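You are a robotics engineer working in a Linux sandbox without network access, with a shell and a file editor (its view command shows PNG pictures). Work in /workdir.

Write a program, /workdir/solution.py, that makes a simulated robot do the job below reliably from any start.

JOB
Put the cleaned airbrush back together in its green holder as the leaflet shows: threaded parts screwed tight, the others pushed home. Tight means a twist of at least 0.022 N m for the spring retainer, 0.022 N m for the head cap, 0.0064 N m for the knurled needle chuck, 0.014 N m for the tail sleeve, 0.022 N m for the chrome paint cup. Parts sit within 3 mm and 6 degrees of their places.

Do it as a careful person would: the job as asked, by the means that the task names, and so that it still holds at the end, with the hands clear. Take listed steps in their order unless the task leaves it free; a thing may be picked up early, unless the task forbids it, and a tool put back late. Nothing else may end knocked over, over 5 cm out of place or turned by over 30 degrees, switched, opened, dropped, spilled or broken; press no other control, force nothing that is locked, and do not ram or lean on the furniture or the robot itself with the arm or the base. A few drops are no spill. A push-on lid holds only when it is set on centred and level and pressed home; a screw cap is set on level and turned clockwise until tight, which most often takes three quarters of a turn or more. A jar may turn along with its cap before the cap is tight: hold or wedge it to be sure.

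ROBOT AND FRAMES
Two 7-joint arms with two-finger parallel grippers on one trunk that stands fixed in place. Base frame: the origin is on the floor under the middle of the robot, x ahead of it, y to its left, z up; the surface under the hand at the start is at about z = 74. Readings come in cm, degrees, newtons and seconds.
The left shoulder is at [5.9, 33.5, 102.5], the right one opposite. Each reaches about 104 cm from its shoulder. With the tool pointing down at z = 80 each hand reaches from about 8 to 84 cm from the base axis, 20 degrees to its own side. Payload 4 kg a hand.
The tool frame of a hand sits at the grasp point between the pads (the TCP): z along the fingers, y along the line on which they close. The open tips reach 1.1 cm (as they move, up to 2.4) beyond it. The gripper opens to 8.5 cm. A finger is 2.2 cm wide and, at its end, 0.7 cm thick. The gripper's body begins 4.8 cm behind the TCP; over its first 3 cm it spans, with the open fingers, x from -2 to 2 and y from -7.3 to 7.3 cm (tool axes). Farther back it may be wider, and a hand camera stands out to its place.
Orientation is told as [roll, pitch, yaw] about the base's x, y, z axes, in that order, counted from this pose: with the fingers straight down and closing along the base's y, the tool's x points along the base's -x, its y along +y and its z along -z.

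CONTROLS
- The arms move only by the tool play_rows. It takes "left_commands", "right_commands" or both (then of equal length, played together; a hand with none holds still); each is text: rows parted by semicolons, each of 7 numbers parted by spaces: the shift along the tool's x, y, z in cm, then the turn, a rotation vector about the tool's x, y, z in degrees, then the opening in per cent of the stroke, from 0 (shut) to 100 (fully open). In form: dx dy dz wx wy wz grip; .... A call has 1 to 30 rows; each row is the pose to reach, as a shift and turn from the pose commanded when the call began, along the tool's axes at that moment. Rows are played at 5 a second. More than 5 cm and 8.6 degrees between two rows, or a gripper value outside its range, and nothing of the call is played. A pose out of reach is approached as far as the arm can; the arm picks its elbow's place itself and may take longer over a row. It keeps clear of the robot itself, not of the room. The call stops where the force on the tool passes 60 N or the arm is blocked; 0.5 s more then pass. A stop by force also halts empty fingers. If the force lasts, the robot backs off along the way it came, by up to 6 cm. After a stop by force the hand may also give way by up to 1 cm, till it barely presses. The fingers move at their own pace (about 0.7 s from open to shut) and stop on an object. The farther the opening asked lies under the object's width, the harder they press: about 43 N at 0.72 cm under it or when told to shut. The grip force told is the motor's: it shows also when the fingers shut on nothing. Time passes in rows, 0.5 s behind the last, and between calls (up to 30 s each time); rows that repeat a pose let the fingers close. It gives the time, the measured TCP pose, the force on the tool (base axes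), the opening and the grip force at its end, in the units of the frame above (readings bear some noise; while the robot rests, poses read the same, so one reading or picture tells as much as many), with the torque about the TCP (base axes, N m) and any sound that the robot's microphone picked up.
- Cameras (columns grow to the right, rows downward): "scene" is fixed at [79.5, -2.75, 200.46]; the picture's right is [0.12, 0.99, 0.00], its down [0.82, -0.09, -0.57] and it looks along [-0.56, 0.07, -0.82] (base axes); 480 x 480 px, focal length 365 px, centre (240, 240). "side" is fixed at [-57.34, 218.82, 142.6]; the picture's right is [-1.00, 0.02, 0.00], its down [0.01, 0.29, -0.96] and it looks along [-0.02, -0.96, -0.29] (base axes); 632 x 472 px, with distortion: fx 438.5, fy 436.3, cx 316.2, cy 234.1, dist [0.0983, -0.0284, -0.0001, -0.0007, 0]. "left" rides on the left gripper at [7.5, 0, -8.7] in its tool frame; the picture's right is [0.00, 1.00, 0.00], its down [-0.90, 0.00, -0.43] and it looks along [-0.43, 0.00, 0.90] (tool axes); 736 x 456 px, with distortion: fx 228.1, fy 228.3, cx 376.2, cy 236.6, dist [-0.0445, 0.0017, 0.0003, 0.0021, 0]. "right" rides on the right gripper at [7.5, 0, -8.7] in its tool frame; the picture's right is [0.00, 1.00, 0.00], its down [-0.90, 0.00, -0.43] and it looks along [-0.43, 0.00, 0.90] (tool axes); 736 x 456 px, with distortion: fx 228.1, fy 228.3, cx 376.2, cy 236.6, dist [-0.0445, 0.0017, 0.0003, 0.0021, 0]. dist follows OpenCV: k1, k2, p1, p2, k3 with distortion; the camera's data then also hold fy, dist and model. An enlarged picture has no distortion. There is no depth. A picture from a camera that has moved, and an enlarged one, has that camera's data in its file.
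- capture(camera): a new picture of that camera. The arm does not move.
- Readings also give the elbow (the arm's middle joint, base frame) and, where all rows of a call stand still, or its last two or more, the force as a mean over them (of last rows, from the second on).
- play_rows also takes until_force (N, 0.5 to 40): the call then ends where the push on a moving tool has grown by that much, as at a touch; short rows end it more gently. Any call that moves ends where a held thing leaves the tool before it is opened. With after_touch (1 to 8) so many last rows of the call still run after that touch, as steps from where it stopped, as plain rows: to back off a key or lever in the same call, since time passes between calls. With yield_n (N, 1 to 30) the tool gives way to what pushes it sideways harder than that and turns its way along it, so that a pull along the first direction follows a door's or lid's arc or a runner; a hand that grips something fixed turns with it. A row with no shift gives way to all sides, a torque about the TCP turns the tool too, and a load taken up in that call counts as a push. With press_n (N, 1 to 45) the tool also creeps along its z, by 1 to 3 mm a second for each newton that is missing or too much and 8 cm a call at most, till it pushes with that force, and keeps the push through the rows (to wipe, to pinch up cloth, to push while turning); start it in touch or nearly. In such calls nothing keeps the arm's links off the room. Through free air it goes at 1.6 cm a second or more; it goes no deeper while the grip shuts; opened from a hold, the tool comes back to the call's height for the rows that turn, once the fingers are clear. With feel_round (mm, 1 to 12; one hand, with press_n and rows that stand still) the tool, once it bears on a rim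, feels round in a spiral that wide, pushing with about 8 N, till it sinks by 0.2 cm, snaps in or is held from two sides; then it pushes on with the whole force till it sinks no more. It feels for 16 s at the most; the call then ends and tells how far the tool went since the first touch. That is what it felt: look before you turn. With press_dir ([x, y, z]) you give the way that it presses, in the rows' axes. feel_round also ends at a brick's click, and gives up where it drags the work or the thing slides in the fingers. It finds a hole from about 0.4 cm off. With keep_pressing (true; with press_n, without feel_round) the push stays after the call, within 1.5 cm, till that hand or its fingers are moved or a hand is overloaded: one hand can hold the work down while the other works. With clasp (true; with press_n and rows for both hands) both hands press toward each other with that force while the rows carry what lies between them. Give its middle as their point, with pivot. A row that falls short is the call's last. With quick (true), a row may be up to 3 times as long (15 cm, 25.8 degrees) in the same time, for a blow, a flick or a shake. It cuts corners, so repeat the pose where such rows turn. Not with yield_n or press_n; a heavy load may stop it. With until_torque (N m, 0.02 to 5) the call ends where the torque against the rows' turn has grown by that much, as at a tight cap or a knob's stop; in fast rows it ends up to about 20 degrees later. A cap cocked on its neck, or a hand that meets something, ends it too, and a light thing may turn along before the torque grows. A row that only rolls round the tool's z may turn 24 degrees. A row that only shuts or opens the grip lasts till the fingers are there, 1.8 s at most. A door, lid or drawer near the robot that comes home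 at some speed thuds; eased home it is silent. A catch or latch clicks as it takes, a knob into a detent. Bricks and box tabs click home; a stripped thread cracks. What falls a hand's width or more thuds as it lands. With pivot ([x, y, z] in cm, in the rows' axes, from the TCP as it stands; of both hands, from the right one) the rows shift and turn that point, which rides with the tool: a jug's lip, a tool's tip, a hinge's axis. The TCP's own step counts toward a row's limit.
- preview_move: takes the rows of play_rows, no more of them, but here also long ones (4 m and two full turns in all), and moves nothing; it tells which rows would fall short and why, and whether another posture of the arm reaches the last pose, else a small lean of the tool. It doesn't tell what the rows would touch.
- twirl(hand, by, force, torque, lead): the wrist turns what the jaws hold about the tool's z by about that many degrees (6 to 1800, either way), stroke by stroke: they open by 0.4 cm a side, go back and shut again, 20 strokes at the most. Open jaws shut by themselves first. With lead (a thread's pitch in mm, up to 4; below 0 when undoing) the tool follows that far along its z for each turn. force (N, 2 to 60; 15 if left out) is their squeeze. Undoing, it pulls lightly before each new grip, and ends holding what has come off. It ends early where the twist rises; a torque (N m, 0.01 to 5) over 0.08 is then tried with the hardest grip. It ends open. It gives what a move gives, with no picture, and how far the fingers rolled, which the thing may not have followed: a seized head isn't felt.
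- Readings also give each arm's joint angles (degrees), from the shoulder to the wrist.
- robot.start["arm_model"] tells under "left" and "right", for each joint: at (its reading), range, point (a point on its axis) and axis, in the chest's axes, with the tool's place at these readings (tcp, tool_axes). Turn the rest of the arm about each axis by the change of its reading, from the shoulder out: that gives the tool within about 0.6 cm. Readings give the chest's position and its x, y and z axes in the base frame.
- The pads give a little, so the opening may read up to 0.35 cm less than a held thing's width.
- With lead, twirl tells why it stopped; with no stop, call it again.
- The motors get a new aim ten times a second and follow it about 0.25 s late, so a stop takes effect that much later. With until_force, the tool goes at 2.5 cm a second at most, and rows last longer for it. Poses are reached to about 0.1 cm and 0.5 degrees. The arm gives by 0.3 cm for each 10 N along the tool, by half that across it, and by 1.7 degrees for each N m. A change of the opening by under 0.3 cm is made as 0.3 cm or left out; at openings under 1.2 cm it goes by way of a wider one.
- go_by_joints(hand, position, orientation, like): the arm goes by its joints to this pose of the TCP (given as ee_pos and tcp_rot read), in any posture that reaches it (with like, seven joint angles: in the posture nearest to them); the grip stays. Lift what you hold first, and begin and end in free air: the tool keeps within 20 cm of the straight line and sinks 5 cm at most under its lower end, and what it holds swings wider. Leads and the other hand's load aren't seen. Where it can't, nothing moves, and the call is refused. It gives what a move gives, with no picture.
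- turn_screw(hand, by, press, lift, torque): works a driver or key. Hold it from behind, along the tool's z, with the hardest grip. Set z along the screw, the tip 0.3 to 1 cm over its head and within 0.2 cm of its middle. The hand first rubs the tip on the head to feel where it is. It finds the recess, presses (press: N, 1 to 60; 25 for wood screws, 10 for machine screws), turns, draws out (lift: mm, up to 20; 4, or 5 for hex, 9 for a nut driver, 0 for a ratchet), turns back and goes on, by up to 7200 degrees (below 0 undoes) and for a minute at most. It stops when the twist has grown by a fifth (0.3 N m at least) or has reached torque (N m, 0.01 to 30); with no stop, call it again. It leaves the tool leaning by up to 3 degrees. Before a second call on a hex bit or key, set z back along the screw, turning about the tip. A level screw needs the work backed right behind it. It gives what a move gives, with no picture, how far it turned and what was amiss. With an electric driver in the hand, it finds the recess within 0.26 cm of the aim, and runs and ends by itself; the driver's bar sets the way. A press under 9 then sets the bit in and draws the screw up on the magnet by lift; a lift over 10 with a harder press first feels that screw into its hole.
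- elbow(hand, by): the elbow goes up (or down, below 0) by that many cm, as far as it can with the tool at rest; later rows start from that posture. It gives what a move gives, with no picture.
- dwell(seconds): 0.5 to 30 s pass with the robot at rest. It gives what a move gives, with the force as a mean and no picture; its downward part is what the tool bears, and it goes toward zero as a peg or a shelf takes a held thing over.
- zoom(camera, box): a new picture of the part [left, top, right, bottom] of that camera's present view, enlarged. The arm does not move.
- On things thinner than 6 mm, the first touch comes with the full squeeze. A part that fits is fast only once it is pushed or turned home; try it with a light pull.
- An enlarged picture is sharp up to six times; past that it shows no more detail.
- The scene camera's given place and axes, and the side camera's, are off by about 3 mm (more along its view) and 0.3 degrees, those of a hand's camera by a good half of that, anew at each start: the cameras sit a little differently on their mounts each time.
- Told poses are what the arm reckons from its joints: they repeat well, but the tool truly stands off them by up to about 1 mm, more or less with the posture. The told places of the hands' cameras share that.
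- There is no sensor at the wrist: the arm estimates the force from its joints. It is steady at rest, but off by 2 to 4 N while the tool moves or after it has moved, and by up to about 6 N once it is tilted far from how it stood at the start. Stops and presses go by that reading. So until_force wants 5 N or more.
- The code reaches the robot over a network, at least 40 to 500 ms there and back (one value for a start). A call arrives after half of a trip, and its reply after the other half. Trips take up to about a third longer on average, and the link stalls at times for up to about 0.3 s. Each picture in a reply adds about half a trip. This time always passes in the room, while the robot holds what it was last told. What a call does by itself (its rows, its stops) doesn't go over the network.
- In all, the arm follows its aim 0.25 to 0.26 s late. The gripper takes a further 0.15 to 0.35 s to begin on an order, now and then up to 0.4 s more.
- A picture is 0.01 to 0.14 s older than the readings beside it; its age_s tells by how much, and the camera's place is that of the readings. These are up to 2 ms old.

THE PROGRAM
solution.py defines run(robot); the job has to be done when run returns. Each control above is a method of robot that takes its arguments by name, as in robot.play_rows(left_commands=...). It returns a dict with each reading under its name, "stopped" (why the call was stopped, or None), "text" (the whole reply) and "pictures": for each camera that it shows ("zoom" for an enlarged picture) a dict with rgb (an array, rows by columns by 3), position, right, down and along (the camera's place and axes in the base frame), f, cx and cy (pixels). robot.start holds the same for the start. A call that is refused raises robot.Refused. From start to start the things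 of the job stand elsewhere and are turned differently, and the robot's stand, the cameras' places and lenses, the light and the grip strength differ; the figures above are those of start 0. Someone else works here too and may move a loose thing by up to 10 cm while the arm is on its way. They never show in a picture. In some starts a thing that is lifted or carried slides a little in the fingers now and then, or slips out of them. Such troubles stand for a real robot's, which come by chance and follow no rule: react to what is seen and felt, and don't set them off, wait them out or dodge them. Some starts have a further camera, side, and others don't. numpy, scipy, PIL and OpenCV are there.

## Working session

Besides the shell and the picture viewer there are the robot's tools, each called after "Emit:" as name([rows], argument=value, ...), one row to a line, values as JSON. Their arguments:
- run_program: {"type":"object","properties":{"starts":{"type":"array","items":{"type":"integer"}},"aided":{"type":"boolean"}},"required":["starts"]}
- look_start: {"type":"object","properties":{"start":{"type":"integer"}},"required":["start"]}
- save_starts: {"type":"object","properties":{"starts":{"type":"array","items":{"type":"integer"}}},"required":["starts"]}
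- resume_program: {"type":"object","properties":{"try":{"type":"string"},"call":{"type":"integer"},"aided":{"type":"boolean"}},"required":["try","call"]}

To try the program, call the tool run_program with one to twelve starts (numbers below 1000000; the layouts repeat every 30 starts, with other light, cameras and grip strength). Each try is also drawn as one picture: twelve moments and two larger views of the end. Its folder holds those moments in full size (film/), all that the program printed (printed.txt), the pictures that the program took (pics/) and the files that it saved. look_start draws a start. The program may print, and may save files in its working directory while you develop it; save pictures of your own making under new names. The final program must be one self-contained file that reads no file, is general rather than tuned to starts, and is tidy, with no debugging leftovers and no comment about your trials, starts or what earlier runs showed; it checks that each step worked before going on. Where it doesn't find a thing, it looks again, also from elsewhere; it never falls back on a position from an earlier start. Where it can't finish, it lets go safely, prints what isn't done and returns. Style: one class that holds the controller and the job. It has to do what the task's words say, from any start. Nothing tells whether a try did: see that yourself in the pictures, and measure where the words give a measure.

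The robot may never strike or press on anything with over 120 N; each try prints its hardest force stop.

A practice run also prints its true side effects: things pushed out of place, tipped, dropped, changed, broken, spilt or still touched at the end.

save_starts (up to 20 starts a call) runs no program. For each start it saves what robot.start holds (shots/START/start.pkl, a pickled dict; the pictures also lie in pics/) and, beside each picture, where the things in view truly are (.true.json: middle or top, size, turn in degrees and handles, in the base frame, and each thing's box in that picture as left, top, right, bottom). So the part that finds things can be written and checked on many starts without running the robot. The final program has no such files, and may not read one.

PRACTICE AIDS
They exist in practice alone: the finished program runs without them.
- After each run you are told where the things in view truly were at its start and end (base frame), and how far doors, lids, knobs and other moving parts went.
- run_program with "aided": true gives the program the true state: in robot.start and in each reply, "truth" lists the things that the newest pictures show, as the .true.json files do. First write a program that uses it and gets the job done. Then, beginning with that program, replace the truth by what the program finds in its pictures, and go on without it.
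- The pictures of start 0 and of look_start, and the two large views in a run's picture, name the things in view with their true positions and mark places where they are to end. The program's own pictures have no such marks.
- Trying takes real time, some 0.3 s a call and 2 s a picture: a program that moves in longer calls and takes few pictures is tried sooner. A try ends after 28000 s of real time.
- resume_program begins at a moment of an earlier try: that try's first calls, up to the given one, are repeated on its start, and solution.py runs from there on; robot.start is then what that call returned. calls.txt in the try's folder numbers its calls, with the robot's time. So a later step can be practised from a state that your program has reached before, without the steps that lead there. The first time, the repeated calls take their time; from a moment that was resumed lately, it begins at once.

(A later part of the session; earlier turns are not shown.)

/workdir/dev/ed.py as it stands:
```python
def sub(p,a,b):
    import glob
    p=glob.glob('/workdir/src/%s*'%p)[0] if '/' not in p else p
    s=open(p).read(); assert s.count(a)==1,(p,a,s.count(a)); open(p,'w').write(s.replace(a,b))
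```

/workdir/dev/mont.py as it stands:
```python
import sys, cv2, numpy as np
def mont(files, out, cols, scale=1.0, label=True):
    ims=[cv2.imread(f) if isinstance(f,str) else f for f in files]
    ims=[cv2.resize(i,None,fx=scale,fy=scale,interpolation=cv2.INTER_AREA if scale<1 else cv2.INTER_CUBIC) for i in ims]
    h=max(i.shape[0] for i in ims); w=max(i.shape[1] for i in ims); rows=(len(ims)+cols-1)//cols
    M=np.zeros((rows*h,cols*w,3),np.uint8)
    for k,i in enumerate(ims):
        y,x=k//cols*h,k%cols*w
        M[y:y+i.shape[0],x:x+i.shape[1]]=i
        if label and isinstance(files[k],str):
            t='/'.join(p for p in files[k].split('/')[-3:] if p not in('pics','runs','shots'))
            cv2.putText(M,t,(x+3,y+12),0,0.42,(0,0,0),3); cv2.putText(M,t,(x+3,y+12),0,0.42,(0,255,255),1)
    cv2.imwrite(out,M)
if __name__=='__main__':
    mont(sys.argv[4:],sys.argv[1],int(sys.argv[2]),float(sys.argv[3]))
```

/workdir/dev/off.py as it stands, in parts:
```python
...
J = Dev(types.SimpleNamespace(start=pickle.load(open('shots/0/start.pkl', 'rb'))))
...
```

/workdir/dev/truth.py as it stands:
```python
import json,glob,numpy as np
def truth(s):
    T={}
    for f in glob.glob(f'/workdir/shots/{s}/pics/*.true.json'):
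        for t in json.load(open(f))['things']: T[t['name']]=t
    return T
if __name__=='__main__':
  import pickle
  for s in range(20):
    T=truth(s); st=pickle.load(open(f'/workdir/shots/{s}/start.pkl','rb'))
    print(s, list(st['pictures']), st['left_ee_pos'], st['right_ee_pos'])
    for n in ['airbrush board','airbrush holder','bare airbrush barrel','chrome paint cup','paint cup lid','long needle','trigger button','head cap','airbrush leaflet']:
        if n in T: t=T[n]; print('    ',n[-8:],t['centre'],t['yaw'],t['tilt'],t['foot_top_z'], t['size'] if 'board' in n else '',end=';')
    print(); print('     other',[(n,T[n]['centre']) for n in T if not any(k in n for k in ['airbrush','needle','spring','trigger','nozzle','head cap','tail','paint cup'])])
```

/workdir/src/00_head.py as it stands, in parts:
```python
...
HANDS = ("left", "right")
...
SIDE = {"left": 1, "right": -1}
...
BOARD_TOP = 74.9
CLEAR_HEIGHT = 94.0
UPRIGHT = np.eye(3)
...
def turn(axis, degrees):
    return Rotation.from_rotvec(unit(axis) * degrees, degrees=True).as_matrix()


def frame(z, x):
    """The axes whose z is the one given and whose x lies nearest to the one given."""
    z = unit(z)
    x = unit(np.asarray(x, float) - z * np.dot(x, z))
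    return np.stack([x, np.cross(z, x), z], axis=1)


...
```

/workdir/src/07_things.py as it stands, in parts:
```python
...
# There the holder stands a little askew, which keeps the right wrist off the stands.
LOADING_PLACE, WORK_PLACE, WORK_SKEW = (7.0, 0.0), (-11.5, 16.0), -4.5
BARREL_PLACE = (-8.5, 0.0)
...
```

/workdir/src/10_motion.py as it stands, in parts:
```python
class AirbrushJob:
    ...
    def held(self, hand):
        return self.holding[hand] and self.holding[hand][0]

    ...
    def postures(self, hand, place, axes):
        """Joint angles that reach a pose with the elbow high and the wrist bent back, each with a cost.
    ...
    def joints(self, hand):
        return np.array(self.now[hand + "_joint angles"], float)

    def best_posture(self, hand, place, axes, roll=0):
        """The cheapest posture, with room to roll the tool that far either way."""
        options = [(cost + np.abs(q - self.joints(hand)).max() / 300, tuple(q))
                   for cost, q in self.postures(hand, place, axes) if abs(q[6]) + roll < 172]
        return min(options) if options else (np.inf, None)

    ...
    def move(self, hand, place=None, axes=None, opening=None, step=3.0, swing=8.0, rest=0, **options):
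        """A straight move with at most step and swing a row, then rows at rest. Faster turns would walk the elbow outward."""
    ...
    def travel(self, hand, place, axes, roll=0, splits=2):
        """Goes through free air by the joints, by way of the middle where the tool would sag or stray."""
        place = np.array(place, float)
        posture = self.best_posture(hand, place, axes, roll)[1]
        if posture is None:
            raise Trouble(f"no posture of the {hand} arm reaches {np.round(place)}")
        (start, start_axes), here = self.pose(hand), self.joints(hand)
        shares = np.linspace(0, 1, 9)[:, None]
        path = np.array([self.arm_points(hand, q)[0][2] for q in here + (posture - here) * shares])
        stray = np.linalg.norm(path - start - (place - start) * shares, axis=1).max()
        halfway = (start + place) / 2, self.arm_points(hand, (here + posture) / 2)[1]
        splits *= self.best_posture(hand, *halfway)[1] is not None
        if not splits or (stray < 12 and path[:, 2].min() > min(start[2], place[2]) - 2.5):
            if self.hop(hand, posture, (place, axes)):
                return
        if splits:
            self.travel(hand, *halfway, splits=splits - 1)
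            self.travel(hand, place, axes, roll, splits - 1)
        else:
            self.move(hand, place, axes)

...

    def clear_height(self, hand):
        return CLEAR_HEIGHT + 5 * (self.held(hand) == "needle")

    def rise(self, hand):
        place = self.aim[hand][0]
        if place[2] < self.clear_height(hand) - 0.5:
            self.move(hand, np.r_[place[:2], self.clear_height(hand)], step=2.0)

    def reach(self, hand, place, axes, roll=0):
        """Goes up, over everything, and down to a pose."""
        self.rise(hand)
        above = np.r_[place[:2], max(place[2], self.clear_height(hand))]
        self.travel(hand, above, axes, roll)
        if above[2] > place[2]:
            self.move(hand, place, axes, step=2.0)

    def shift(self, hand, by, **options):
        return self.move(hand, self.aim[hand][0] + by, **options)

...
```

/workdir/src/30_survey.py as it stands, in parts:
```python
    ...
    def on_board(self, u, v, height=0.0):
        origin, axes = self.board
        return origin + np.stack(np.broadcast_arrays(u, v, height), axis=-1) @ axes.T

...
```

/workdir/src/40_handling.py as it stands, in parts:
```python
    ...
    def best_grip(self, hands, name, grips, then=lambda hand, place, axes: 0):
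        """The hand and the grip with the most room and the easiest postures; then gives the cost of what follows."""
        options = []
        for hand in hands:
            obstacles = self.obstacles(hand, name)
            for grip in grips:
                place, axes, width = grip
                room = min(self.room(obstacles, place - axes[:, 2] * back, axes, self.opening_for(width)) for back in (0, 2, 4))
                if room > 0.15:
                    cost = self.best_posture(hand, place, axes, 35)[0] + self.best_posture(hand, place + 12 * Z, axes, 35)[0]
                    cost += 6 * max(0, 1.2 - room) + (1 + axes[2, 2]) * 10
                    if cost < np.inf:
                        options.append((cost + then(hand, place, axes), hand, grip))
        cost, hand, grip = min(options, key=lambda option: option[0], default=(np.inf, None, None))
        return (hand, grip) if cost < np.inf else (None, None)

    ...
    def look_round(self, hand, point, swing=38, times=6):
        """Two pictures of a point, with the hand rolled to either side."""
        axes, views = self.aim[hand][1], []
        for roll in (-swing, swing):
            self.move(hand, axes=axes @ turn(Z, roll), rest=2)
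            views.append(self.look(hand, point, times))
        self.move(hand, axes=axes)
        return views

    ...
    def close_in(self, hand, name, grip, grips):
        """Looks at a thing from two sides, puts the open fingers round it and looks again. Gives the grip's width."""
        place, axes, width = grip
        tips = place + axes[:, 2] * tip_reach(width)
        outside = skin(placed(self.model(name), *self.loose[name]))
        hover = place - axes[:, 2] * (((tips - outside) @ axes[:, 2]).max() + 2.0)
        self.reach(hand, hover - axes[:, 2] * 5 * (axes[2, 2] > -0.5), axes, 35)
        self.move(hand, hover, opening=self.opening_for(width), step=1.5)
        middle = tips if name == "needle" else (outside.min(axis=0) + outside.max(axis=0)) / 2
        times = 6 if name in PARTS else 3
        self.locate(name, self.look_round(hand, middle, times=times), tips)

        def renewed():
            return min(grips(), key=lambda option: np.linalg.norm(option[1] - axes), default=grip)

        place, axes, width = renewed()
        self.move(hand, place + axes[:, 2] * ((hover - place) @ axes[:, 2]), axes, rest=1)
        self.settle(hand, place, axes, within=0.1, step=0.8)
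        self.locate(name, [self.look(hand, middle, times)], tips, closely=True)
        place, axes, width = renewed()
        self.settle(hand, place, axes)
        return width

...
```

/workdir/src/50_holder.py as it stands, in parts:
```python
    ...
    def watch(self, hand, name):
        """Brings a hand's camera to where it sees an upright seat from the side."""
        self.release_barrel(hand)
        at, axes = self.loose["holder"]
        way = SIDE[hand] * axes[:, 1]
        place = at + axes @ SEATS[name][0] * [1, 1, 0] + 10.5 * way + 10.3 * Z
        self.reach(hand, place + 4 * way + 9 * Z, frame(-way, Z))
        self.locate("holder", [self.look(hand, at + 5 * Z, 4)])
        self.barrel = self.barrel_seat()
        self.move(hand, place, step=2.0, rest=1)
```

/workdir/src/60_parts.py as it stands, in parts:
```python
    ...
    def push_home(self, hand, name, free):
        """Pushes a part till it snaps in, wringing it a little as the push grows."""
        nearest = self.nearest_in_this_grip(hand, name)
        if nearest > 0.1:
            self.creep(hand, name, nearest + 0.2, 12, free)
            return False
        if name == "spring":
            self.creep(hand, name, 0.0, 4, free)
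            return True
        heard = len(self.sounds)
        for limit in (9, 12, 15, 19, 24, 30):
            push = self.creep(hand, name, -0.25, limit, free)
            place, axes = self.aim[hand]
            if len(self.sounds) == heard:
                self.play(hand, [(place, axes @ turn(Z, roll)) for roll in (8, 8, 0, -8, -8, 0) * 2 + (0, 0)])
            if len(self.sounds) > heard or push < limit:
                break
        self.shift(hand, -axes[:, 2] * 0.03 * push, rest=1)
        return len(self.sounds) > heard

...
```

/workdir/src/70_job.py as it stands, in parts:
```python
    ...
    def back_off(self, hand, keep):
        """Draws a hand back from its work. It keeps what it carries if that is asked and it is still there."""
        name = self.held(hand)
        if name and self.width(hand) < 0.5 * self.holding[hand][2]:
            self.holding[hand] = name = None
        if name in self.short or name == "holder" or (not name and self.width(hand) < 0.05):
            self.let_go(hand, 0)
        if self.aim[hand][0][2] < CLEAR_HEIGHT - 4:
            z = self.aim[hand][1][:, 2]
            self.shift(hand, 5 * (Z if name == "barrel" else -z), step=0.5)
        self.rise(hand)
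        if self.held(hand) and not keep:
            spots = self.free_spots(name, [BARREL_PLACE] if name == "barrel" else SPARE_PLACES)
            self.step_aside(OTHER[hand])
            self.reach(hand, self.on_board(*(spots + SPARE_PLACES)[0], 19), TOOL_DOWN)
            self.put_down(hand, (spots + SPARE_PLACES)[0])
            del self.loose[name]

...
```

```bash
cd /workdir; python3 - <<'E'
exec(open('dev/ed.py').read())
sub('07_','(-11.5, 16.0), -4.5','(-11.7, 9.0), -4.0')
sub('10_','''    def clear_height(self, hand):
        return CLEAR_HEIGHT + 5 * (self.held(hand) == "needle")

    def rise(self, hand):
        place = self.aim[hand][0]
        if place[2] < self.clear_height(hand) - 0.5:
            self.move(hand, np.r_[place[:2], self.clear_height(hand)], step=2.0)
''','''    def clear_height(self, hand, axes):
        """The TCP's height for travelling: the higher, the more the tool points down."""
        return CLEAR_HEIGHT - axes[2, 2] * (12 if self.held(hand) == "needle" else 7)

    def rise(self, hand):
        place, axes = self.aim[hand]
        if place[2] < self.clear_height(hand, axes) - 0.5:
            self.move(hand, np.r_[place[:2], self.clear_height(hand, axes)], step=2.0)
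''')
sub('10_','max(place[2], self.clear_height(hand))','max(place[2], self.clear_height(hand, axes))')
sub('00_','CLEAR_HEIGHT = 94.0','CLEAR_HEIGHT = 87.0')
sub('10_','''        stray = np.linalg.norm(path - start - (place - start) * shares, axis=1).max()
''','''        stray = path - start - (place - start) * shares
''')
sub('10_','(stray < 12 and path[:, 2].min() > min(start[2], place[2]) - 2.5)','(np.linalg.norm(stray, axis=1).max() < 12 and stray[:, 2].min() > -3)')
sub('70_','''        if self.aim[hand][0][2] < CLEAR_HEIGHT - 4:
            z = self.aim[hand][1][:, 2]
            self.shift(hand, 5 * (Z if name == "barrel" else -z), step=0.5)
''','''        place, axes = self.aim[hand]
        if place[2] < self.clear_height(hand, axes) - 1:
            self.shift(hand, 5 * (Z if name == "barrel" else -axes[:, 2]), step=0.5)
''')
sub('40_','''        axes, views = self.aim[hand][1], []
        for roll in (-swing, swing):''','''        axes, views = self.aim[hand][1], []
        rolled = SIDE[hand] * self.joints(hand)[6]
        middle = np.clip(rolled, swing - 160, 160 - swing) - rolled
        for roll in (middle - swing, middle + swing):''')
sub('40_','cost = self.best_posture(hand, place, axes, 35)[0] + self.best_posture(hand, place + 12 * Z, axes, 35)[0]','cost = self.best_posture(hand, place, axes)[0] + self.best_posture(hand, place + 12 * Z, axes)[0]')
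sub('40_','* 5 * (axes[2, 2] > -0.5), axes, 35)','* 5 * (axes[2, 2] > -0.5), axes)')
sub('50_','self.reach(hand, place + 4 * way + 9 * Z, frame(-way, Z))','self.reach(hand, place + 4 * way, frame(-way, Z))')
E
cat > dev/x.py <<'E'
exec(open('/workdir/dev/off.py').read())
def bp(h,p,a,roll=0): return min([c for c,q in J.postures(h,p,a) if abs(q[6])+roll<172],default=np.inf)
for bx in (40,45,57):
  for by in (-11.5,0,8.5):
   for yaw in (-3,3):
    J.board=(np.array([bx,by,74.9]),turn(Z,yaw)); A=turn(Z,yaw+WORK_SKEW); H=J.on_board(*WORK_PLACE); f=A[:,1]; B=H+7.15*Z
    r=[bp('right',B-f*d+dz*Z,frame(f,Z),45) for d,dz in ((6,0),(19,0),(12,5),(23,5))]+[bp('left',B+f*d+dz*Z,frame(-f,Z),45) for d,dz in ((6,0),(10,0),(14,5))]
    r+=[bp(h,B+2*Z+dz*Z,frame(-Z,-SIDE[h]*f)) for h in HANDS for dz in (0,10)]
    r+=[bp(h,B+SIDE[h]*f*14+dz*Z,frame(-SIDE[h]*f,Z)) for h in HANDS for dz in (3,5)]
    r+=[bp(h,B+2*f+dz*Z,frame(-Z,turn(Z, 15 * SIDE[h]) @f*SIDE[h]),45) for h in HANDS for dz in (6,12)]
    print(bx,by,yaw,np.round(r,1))
E
python3 dev/x.py; python3 dev/truth.py | cut -c1-150
```

```text
40 -11.5 -3 [2.7 1.5 3.5 1.6 1.  0.8 1.2 1.6 2.1 1.2 1.6 1.  1.2 2.7 3.2 1.6 1.9 1.6 1.8]
40 -11.5 3 [2.  0.8 2.3 0.8 1.9 1.8 2.6 1.9 2.1 1.3 1.5 2.2 2.6 1.8 2.1 1.8 2.  1.6 1.7]
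40 0 -3 [3.1 3.  inf inf 0.5 0.3 0.4 1.3 1.5 2.3 2.7 0.3 0.4 inf inf 1.6 1.5 2.6 2.7]
40 0 3 [2.3 1.9 3.4 2.5 1.3 0.9 1.1 1.5 1.6 2.3 2.6 0.9 1.1 2.9 3.3 1.5 1.5 2.7 2.8]
40 8.5 -3 [2.5 3.6 inf inf 0.1 0.  0.3 2.3 2.  2.9 3.3 0.2 0.3 4.1 inf 2.3 2.1 2.8 3. ]
40 8.5 3 [1.8 2.3 3.2 3.3 0.5 0.2 0.2 2.3 2.  2.9 3.2 0.2 0.2 2.9 3.3 2.3 2.2 3.1 3.2]
45 -11.5 -3 [1.7 0.8 2.2 1.  0.3 0.2 0.4 1.1 1.7 0.8 1.5 0.3 0.4 1.7 2.  1.2 1.5 1.2 1.5]
45 -11.5 3 [1.1 0.3 1.3 0.3 0.9 0.9 1.4 1.3 1.9 0.7 1.5 1.2 1.4 0.9 1.1 1.5 1.7 1.2 1.5]
45 0 -3 [1.8 1.9 3.  2.6 0.1 0.  0.2 0.7 1.2 1.5 2.  0.2 0.2 2.6 3.1 0.9 1.2 1.8 2.1]
45 0 3 [1.2 1.  2.  1.4 0.6 0.3 0.5 0.8 1.4 1.6 2.1 0.4 0.5 1.6 1.9 1.1 1.3 1.9 2.2]
45 8.5 -3 [1.4 2.2 2.8 3.4 0.  0.1 0.4 1.3 1.4 1.7 2.2 0.3 0.4 2.6 3.  1.4 1.4 1.8 1.9]
45 8.5 3 [0.9 1.3 1.9 2.  0.1 0.  0.1 1.4 1.4 1.9 2.3 0.1 0.1 1.7 1.9 1.5 1.6 2.1 2.2]
57 -11.5 -3 [0.1 0.  0.2 0.1 0.1 0.1 0.2 0.7 0.9 0.6 0.9 0.2 0.2 0.1 0.2 0.8 0.9 0.8 0.9]
57 -11.5 3 [0.  0.1 0.1 0.2 0.1 0.1 0.1 0.7 0.9 0.6 0.9 0.1 0.1 0.1 0.1 0.8 0.9 0.7 0.9]
57 0 -3 [0.1 0.2 0.4 0.4 0.1 0.2 0.3 0.6 0.9 0.7 0.9 0.3 0.3 0.3 0.5 0.7 0.9 0.8 0.9]
57 0 3 [0.1 0.  0.1 0.1 0.1 0.1 0.1 0.6 0.9 0.7 0.9 0.1 0.1 0.1 0.1 0.7 0.9 0.8 0.9]
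57 8.5 -3 [0.1 0.3 0.3 0.6 0.3 0.5 0.8 0.6 0.9 0.8 1.1 0.8 0.8 0.3 0.4 0.7 0.9 0.9 1.3]
57 8.5 3 [0.1 0.1 0.1 0.1 0.1 0.2 0.4 0.5 0.9 0.8 1.  0.3 0.4 0.1 0.1 0.7 0.9 0.9 1.1]
0 ['scene', 'right', 'left', 'side'] [43.33, 15.45, 106.24] [50.35, -35.91, 99.47]
     h holder [44.7, -6.0, 78.5] -172.0 0 [74.9, 82.2] ;     h barrel [32.7, -6.8, 75.5] 0.0 89 [74.7, 76.3] ;     aint cup [27.1, -8.5, 75.4] -174.0 
     other [('orange t-shirt', [67.3, -60.2, 77.6]), ('shirt basket', [68.2, -60.5, 77.5])]
1 ['scene', 'right', 'left', 'side'] [48.04, 25.43, 102.97] [44.51, -11.42, 104.34]
     sh board [40.0, 3.5, 76.7] -91.0 0 [74.0, 79.4] [72.0, 28.0, 5.4];     h holder [41.8, 2.0, 78.5] -165.0 0 [74.9, 82.2] ;     h barrel [30.7, 3.5
     other []
2 ['scene', 'right', 'left', 'side'] [44.6, 11.06, 109.63] [47.19, -26.97, 101.62]
     sh board [46.6, -3.7, 76.7] -90.0 0 [74.0, 79.4] [72.0, 28.0, 5.4];     h holder [50.2, -6.7, 78.5] -44.0 0 [74.9, 82.2] ;     h barrel [37.3, -4
     other []
3 ['scene', 'right', 'left', 'side'] [46.8, 27.62, 107.2] [45.25, -8.14, 110.18]
     sh board [42.0, 8.5, 76.7] -90.0 0 [74.0, 79.4] [72.0, 28.0, 5.4];     h holder [46.3, 8.5, 78.5] 168.0 0 [74.9, 82.2] ;     h barrel [32.7, 8.2,
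     other []
4 ['scene', 'right', 'left', 'side'] [45.37, 7.53, 107.72] [45.71, -29.46, 105.78]
     sh board [42.0, -6.5, 76.7] -90.0 0 [74.0, 79.4] [72.0, 28.0, 5.4];     h holder [47.1, -6.1, 78.5] 28.0 0 [74.9, 82.2] ;     h barrel [32.7, -6.
     other []
5 ['scene', 'right', 'left', 'side'] [44.22, 12.38, 107.43] [44.69, -30.97, 107.27]
     sh board [52.0, -6.5, 76.7] -90.0 0 [74.0, 79.4] [72.0, 28.0, 5.4];     h holder [54.7, -6.9, 78.5] -68.0 0 [74.9, 82.2] ;     h barrel [42.7, -6
     other []
6 ['scene', 'right', 'left', 'side'] [49.46, 22.67, 100.14] [51.09, -18.79, 102.79]
     sh board [49.8, 5.6, 76.7] -90.0 0 [74.0, 79.4] [72.0, 28.0, 5.4];     h holder [51.7, 3.7, 78.5] -45.0 0 [74.9, 82.2] ;     h barrel [40.6, 5.3,
     other []
7 ['scene', 'right', 'left', 'side'] [37.63, -0.24, 103.76] [48.44, -39.9, 102.7]
     sh board [42.0, -11.5, 76.7] -90.0 0 [74.0, 79.4] [72.0, 28.0, 5.4];     h holder [43.0, -11.5, 78.5] -90.0 0 [74.9, 82.2] ;     h barrel [32.7, 
     other [('orange t-shirt', [67.3, -65.2, 77.6])]
8 ['scene', 'right', 'left', 'side'] [44.5, 11.86, 109.33] [52.86, -33.74, 99.49]
     h holder [43.0, -1.5, 78.5] -90.0 0 [74.9, 82.2] ;     h barrel [32.7, -1.8, 75.5] 0.0 89 [74.7, 76.3] ;     aint cup [33.0, 20.6, 76.0] 16.0 69 
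     other [('orange t-shirt', [67.3, -55.2, 77.6]), ('shirt basket', [68.2, -55.5, 77.5])]
9 ['scene', 'right', 'left', 'side'] [51.7, 16.63, 99.98] [46.57, -28.01, 104.32]
     sh board [52.0, -1.5, 76.7] -90.0 0 [74.0, 79.4] [72.0, 28.0, 5.4];     h holder [57.5, -2.3, 78.5] 45.0 0 [74.9, 82.2] ;     h barrel [42.7, -1.
     other []
10 ['scene', 'right', 'left', 'side'] [52.03, 15.48, 103.78] [49.0, -23.75, 107.24]
     sh board [42.0, -1.5, 76.7] -90.0 0 [74.0, 79.4] [72.0, 28.0, 5.4];     h holder [45.8, -3.1, 78.5] 93.0 0 [74.9, 82.2] ;     h barrel [32.7, -1.
     other []
11 ['scene', 'right', 'left', 'side'] [43.95, 13.59, 108.4] [43.04, -16.16, 106.6]
     sh board [50.4, -3.2, 76.7] -91.0 0 [74.0, 79.4] [72.0, 28.0, 5.4];     h holder [50.1, 0.1, 78.5] 179.0 0 [74.9, 82.2] ;     h barrel [41.2, -3.
     other []
12 ['scene', 'right', 'left', 'side'] [45.32, 7.81, 105.32] [45.19, -30.16, 103.96]
     sh board [52.0, -6.5, 76.7] -90.0 0 [74.0, 79.4] [72.0, 28.0, 5.4];     h holder [55.8, -5.3, 78.5] -131.0 0 [74.9, 82.2] ;     h barrel [42.7, -
     other []
13 ['scene', 'right', 'left', 'side'] [47.8, 25.88, 103.8] [43.89, -13.96, 105.08]
     sh board [41.4, 4.3, 76.7] -89.0 0 [74.0, 79.4] [72.0, 28.0, 5.4];     h holder [42.4, 4.4, 78.5] -89.0 0 [74.9, 82.2] ;     h barrel [32.1, 3.9,
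     other []
14 ['scene', 'right', 'left', 'side'] [50.81, 19.34, 102.85] [43.99, -13.35, 105.07]
     sh board [41.0, -0.6, 76.7] -88.0 0 [74.0, 79.4] [72.0, 28.0, 5.4];     h holder [47.7, 1.3, 78.5] -30.0 0 [74.9, 82.2] ;     h barrel [31.7, -1.
     other []
15 ['scene', 'right', 'left', 'side'] [44.1, 12.95, 107.23] [42.5, -17.46, 107.81]
     sh board [47.0, 3.5, 76.7] -90.0 0 [74.0, 79.4] [72.0, 28.0, 5.4];     h holder [47.7, 1.7, 78.5] 14.0 0 [74.9, 82.2] ;     h barrel [37.7, 3.2, 
     other []
16 ['scene', 'right', 'left', 'side'] [53.15, 11.45, 102.3] [46.31, -28.47, 108.3]
     sh board [40.2, -10.3, 76.7] -93.0 0 [74.0, 79.4] [72.0, 28.0, 5.4];     h holder [42.8, -8.8, 78.5] 132.0 0 [74.9, 82.2] ;     h barrel [31.0, -
     other []
17 ['scene', 'right', 'left', 'side'] [40.85, 21.29, 108.91] [49.55, -22.28, 99.87]
     sh board [52.0, 3.5, 76.7] -90.0 0 [74.0, 79.4] [72.0, 28.0, 5.4];     h holder [54.3, 1.2, 78.5] -168.0 0 [74.9, 82.2] ;     h barrel [42.7, 3.2
     other []
18 ['scene', 'right', 'left', 'side'] [52.21, 28.77, 99.81] [48.8, -23.96, 104.32]
     sh board [56.9, 0.6, 76.7] -90.0 0 [74.0, 79.4] [72.0, 28.0, 5.4];     h holder [59.4, 1.1, 78.5] -77.0 0 [74.9, 82.2] ;     h barrel [47.6, 0.3,
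     other []
19 ['scene', 'right', 'left', 'side'] [48.64, 24.37, 103.08] [51.56, -17.24, 103.9]
     sh board [45.9, 1.6, 76.7] -89.0 0 [74.0, 79.4] [72.0, 28.0, 5.4];     h holder [50.7, 3.8, 78.5] -39.0 0 [74.9, 82.2] ;     h barrel [36.6, 1.1,
     other []
```

```bash
cd /workdir; ls; wc -l src/*.py dev/*.py; cat dev/mk.sh dev/e1.py dev/dbg.py dev/lg.sh
```

```text
__pycache__
dev
pics
runs
shots
solution.py
src
start0
v
    91 src/00_head.py
    79 src/05_shapes.py
   140 src/07_things.py
   289 src/10_motion.py
   141 src/20_vision.py
   208 src/30_survey.py
   282 src/40_handling.py
   126 src/50_holder.py
   201 src/60_parts.py
    72 src/70_job.py
    17 dev/cal.py
     2 dev/consts.py
    76 dev/dbg.py
     6 dev/e1.py
     4 dev/ed.py
     8 dev/k1.py
     9 dev/k2.py
    24 dev/kin.py
    78 dev/lib.py
    15 dev/mont.py
    48 dev/off.py
     6 dev/sf.py
    10 dev/srch.py
    26 dev/t.py
    14 dev/truth.py
    36 dev/tune.py
    11 dev/x.py
  2019 total
#!/bin/bash
# usage: mk.sh main.py [state.pkl]
cd /workdir; cat src/[0-8]*.py dev/consts.py dev/dbg.py "$1" > solution.py
if [ -n "$2" ]; then python3 -c "
import zlib,base64,sys;print('SAVED = %r' % base64.b64encode(zlib.compress(open('$2','rb').read())).decode())" >> solution.py; fi
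python3 -m py_compile solution.py; python3 -m pyflakes solution.py 2>/dev/null | head
def run(robot):
    j = Dev(robot); j.restore()
    try: j.work()
    except BaseException:
        j.p(traceback.format_exc()); print(traceback.format_exc()[-400:])
    j.checkpoint('end')

import pickle, sys, types, time, base64, zlib, traceback, os
np.set_printoptions(precision=2, suppress=True, linewidth=200)
L, R = HANDS; LIMIT = 1e9
KEY = dict(holder='airbrush holder', barrel='barrel', cup='chrome', lid='cup lid', trigger='trigger', tube='needle tube', spring='return spring', retainer='retainer', nozzle='nozzle', cap='head cap', needle='long needle', chuck='chuck', tail='tail sleeve')
STATE = ('aim', 'opening', 'mount', 'sounds', 'board', 'table_edge', 'loose', 'holding', 'steadying', 'barrel', 'short', 'done')
class Dev(AirbrushJob):
    ncall = 0; nfit = 0; depth = 0; KEEP = True
    def __init__(s, robot):
        if 'arm_model' not in robot.start: robot.start['arm_model'] = ARM_MODEL
        robot.start.setdefault('pictures', {})
        for h in HANDS:
            if h not in robot.start['pictures']:
                robot.start['pictures'][h] = dict(LENS, rgb=np.zeros((456, 736, 3), np.uint8))
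        s.truth = {}; s.t0 = time.time(); s.log = open('log.txt', 'w') if hasattr(robot, 'play_rows') else sys.stdout
        super().__init__(robot)
    def p(s, *a): print('  ' * s.depth + '#%d' % s.ncall, *a, file=s.log, flush=True)
    def call(s, control, **kw):
        if time.time() - s.t0 > LIMIT: raise SystemError('time is up')
        try: r = super().call(control, **kw)
        except s.robot.Refused as e: s.p('REFUSED', control, e, kw if control == 'go_by_joints' else ''); raise
        finally: s.ncall += 1
        for t in r.get('truth', []): s.truth[t['name']] = t
        if control not in ('zoom', 'capture'):
            out = [l for l in r['text'].split('\n') if l and not l.startswith(('t:', 'left_', 'right_', 'chest', 'left joints allow', 'right joints allow', 'stops so far', 'hardest press', 'head pan')) and 'as was asked' not in l and l not in ('fingers rolled: 80.0', 'strokes: 1')]
            if out: s.p('>>', ' | '.join(out)[:300])
        return r
    def say(s, h, tag='', q=False):
        N = s.now; s.p(tag, h[0], N[h + '_ee_pos'], 'F', np.round(s.force(h), 1), 'w', N[h + '_width'], round(N[h + '_finger_force']), *([N[h + '_tcp_rot'], np.round(N[h + '_joint angles'])] if q else []))
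    def shot(s, h, P, times=6, name=None):
        v = s.look(h, P, times)
        if name:
            cv2.imwrite(name + '.png', v['rgb'][:, :, ::-1]); pickle.dump((v, dict(s.truth), {k: s.pose(k) for k in HANDS}), open(name + '.pkl', 'wb'))
        return v
    def true(s, name):
        t = [t for k, t in s.truth.items() if KEY[name] in k]
        return t and 'true %s y%.0f t%.0f' % (t[0]['centre'], t[0]['yaw'], t[0]['tilt']) or ''
    def mid(s, name, pose):
        o = skin(MODELS[name]); a, x = pose
        return '%s t%.1f h%.1f' % (a + x @ (o.min(0) + o.max(0)) / 2, angle_between(x[:, 2], Z), heading(x[:, 2] if name in PARTS else x[:, 1]))
    def fit(s, views, model, at, axes, *a, **k):
        t = time.process_time(); r = super().fit(views, model, at, axes, *a, **k); who = sys._getframe(1).f_code.co_name
        if who not in ('recognise', 'overview', 'reconcile') and s.log is not sys.stdout:
            s.nfit += 1; s.p('fit%d' % s.nfit, who, 's%.2f' % r[2], 'by', r[0] - at, Rotation.from_matrix(r[1] @ axes.T).as_rotvec(degrees=True).round(1), '%.1fs' % (time.process_time() - t))
            if s.KEEP:
                V = [dict(v, edges={}, rgb=cv2.imencode('.jpg', v['rgb'], [1, 97])[1]) for v in views]
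                open(f'fit{s.nfit}.pkz', 'wb').write(zlib.compress(pickle.dumps((V, model, at, axes, a, k, r)), 1))
        return r
    def checkpoint(s, tag):
        pickle.dump({k: getattr(s, k) for k in STATE if hasattr(s, k)} | dict(ncall=s.ncall), open(f'state_{s.ncall}.pkl', 'wb')); s.p('== state', tag, 'real %.0f cpu %.0f sim %.0f' % (time.time() - s.t0, time.process_time(), s.now['t']), s.now['left_elbow'], s.now['right_elbow'])
    def restore(s):
        if 'SAVED' in globals(): s.__dict__.update(pickle.loads(zlib.decompress(base64.b64decode(SAVED))))
        return 'SAVED' in globals()
def traced(name, after=None, point=False):
    def f(s, *a, **k):
        if point: s.checkpoint(name)
        s.p(name, *[x for x in a if isinstance(x, (str, int, float))]); s.depth += 1
        try:
            r = getattr(AirbrushJob, name)(s, *a, **k)
            if after: after(s, r, *a)
            return r
        except Trouble as t:
            if not hasattr(t, 'told'):
                t.told = 1; s.p('TROUBLE', t, [f.name for f in traceback.extract_tb(t.__traceback__) if f.name != 'f'][-4:])
                for h in HANDS: s.say(h, '', 1)
            raise
        finally: s.depth -= 1
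    if hasattr(AirbrushJob, name): setattr(Dev, name, f)
traced('recognise', lambda s, r, *a: s.p('->', r[0], 's%.2f' % r[2], s.mid(r[0], r[1]), s.true(r[0])))
traced('locate', lambda s, r, n, *a: s.p('->', s.mid(n, s.loose[n]), s.true(n)))
traced('squeeze', lambda s, r, h, *a: s.say(h, '->', 1))
traced('measure_held', lambda s, r, h, *a: s.p('-> in hand', s.holding[h][1][0], s.holding[h][1][1][:, 2], s.mid(s.held(h), s.held_pose(h)), s.true(s.held(h))))
traced('creep', lambda s, r, h, n, g, l, f: s.p('-> push %.1f short %.2f' % (r, s.held_short(h, n)), s.pose(h)[0], 'dF', (s.force(h) - f).round(1), 'w', s.width(h)))
traced('measure_short', lambda s, r, h, n: s.p('-> short %.2f' % s.short[n], s.mid(n, s.seat_pose(n, s.short[n])), s.true(n), 'barrel', s.barrel[0], s.true('barrel')))
for n in ('find', 'put_elsewhere', 'move_holder', 'seat_barrel', 'fit_part', 'hand_over', 'line_up', 'enter', 'push_home', 'screw_tight', 'grip_again', 'steady_barrel', 'watch'): traced(n, point=True)
for n in ('take', 'grasp', 'put_down', 'recover', 'set_up', 'get_ready'): traced(n)
#!/bin/bash
# usage: lg.sh [run] [grep-from]
d=$(ls -d /workdir/runs/${1}* | tail -1); echo $d
grep -v '^ *File\|^ *[~^]\|== state\|getattr' $d/log.txt | sed 's/^ *//' | cut -c1-${W:-260}
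```

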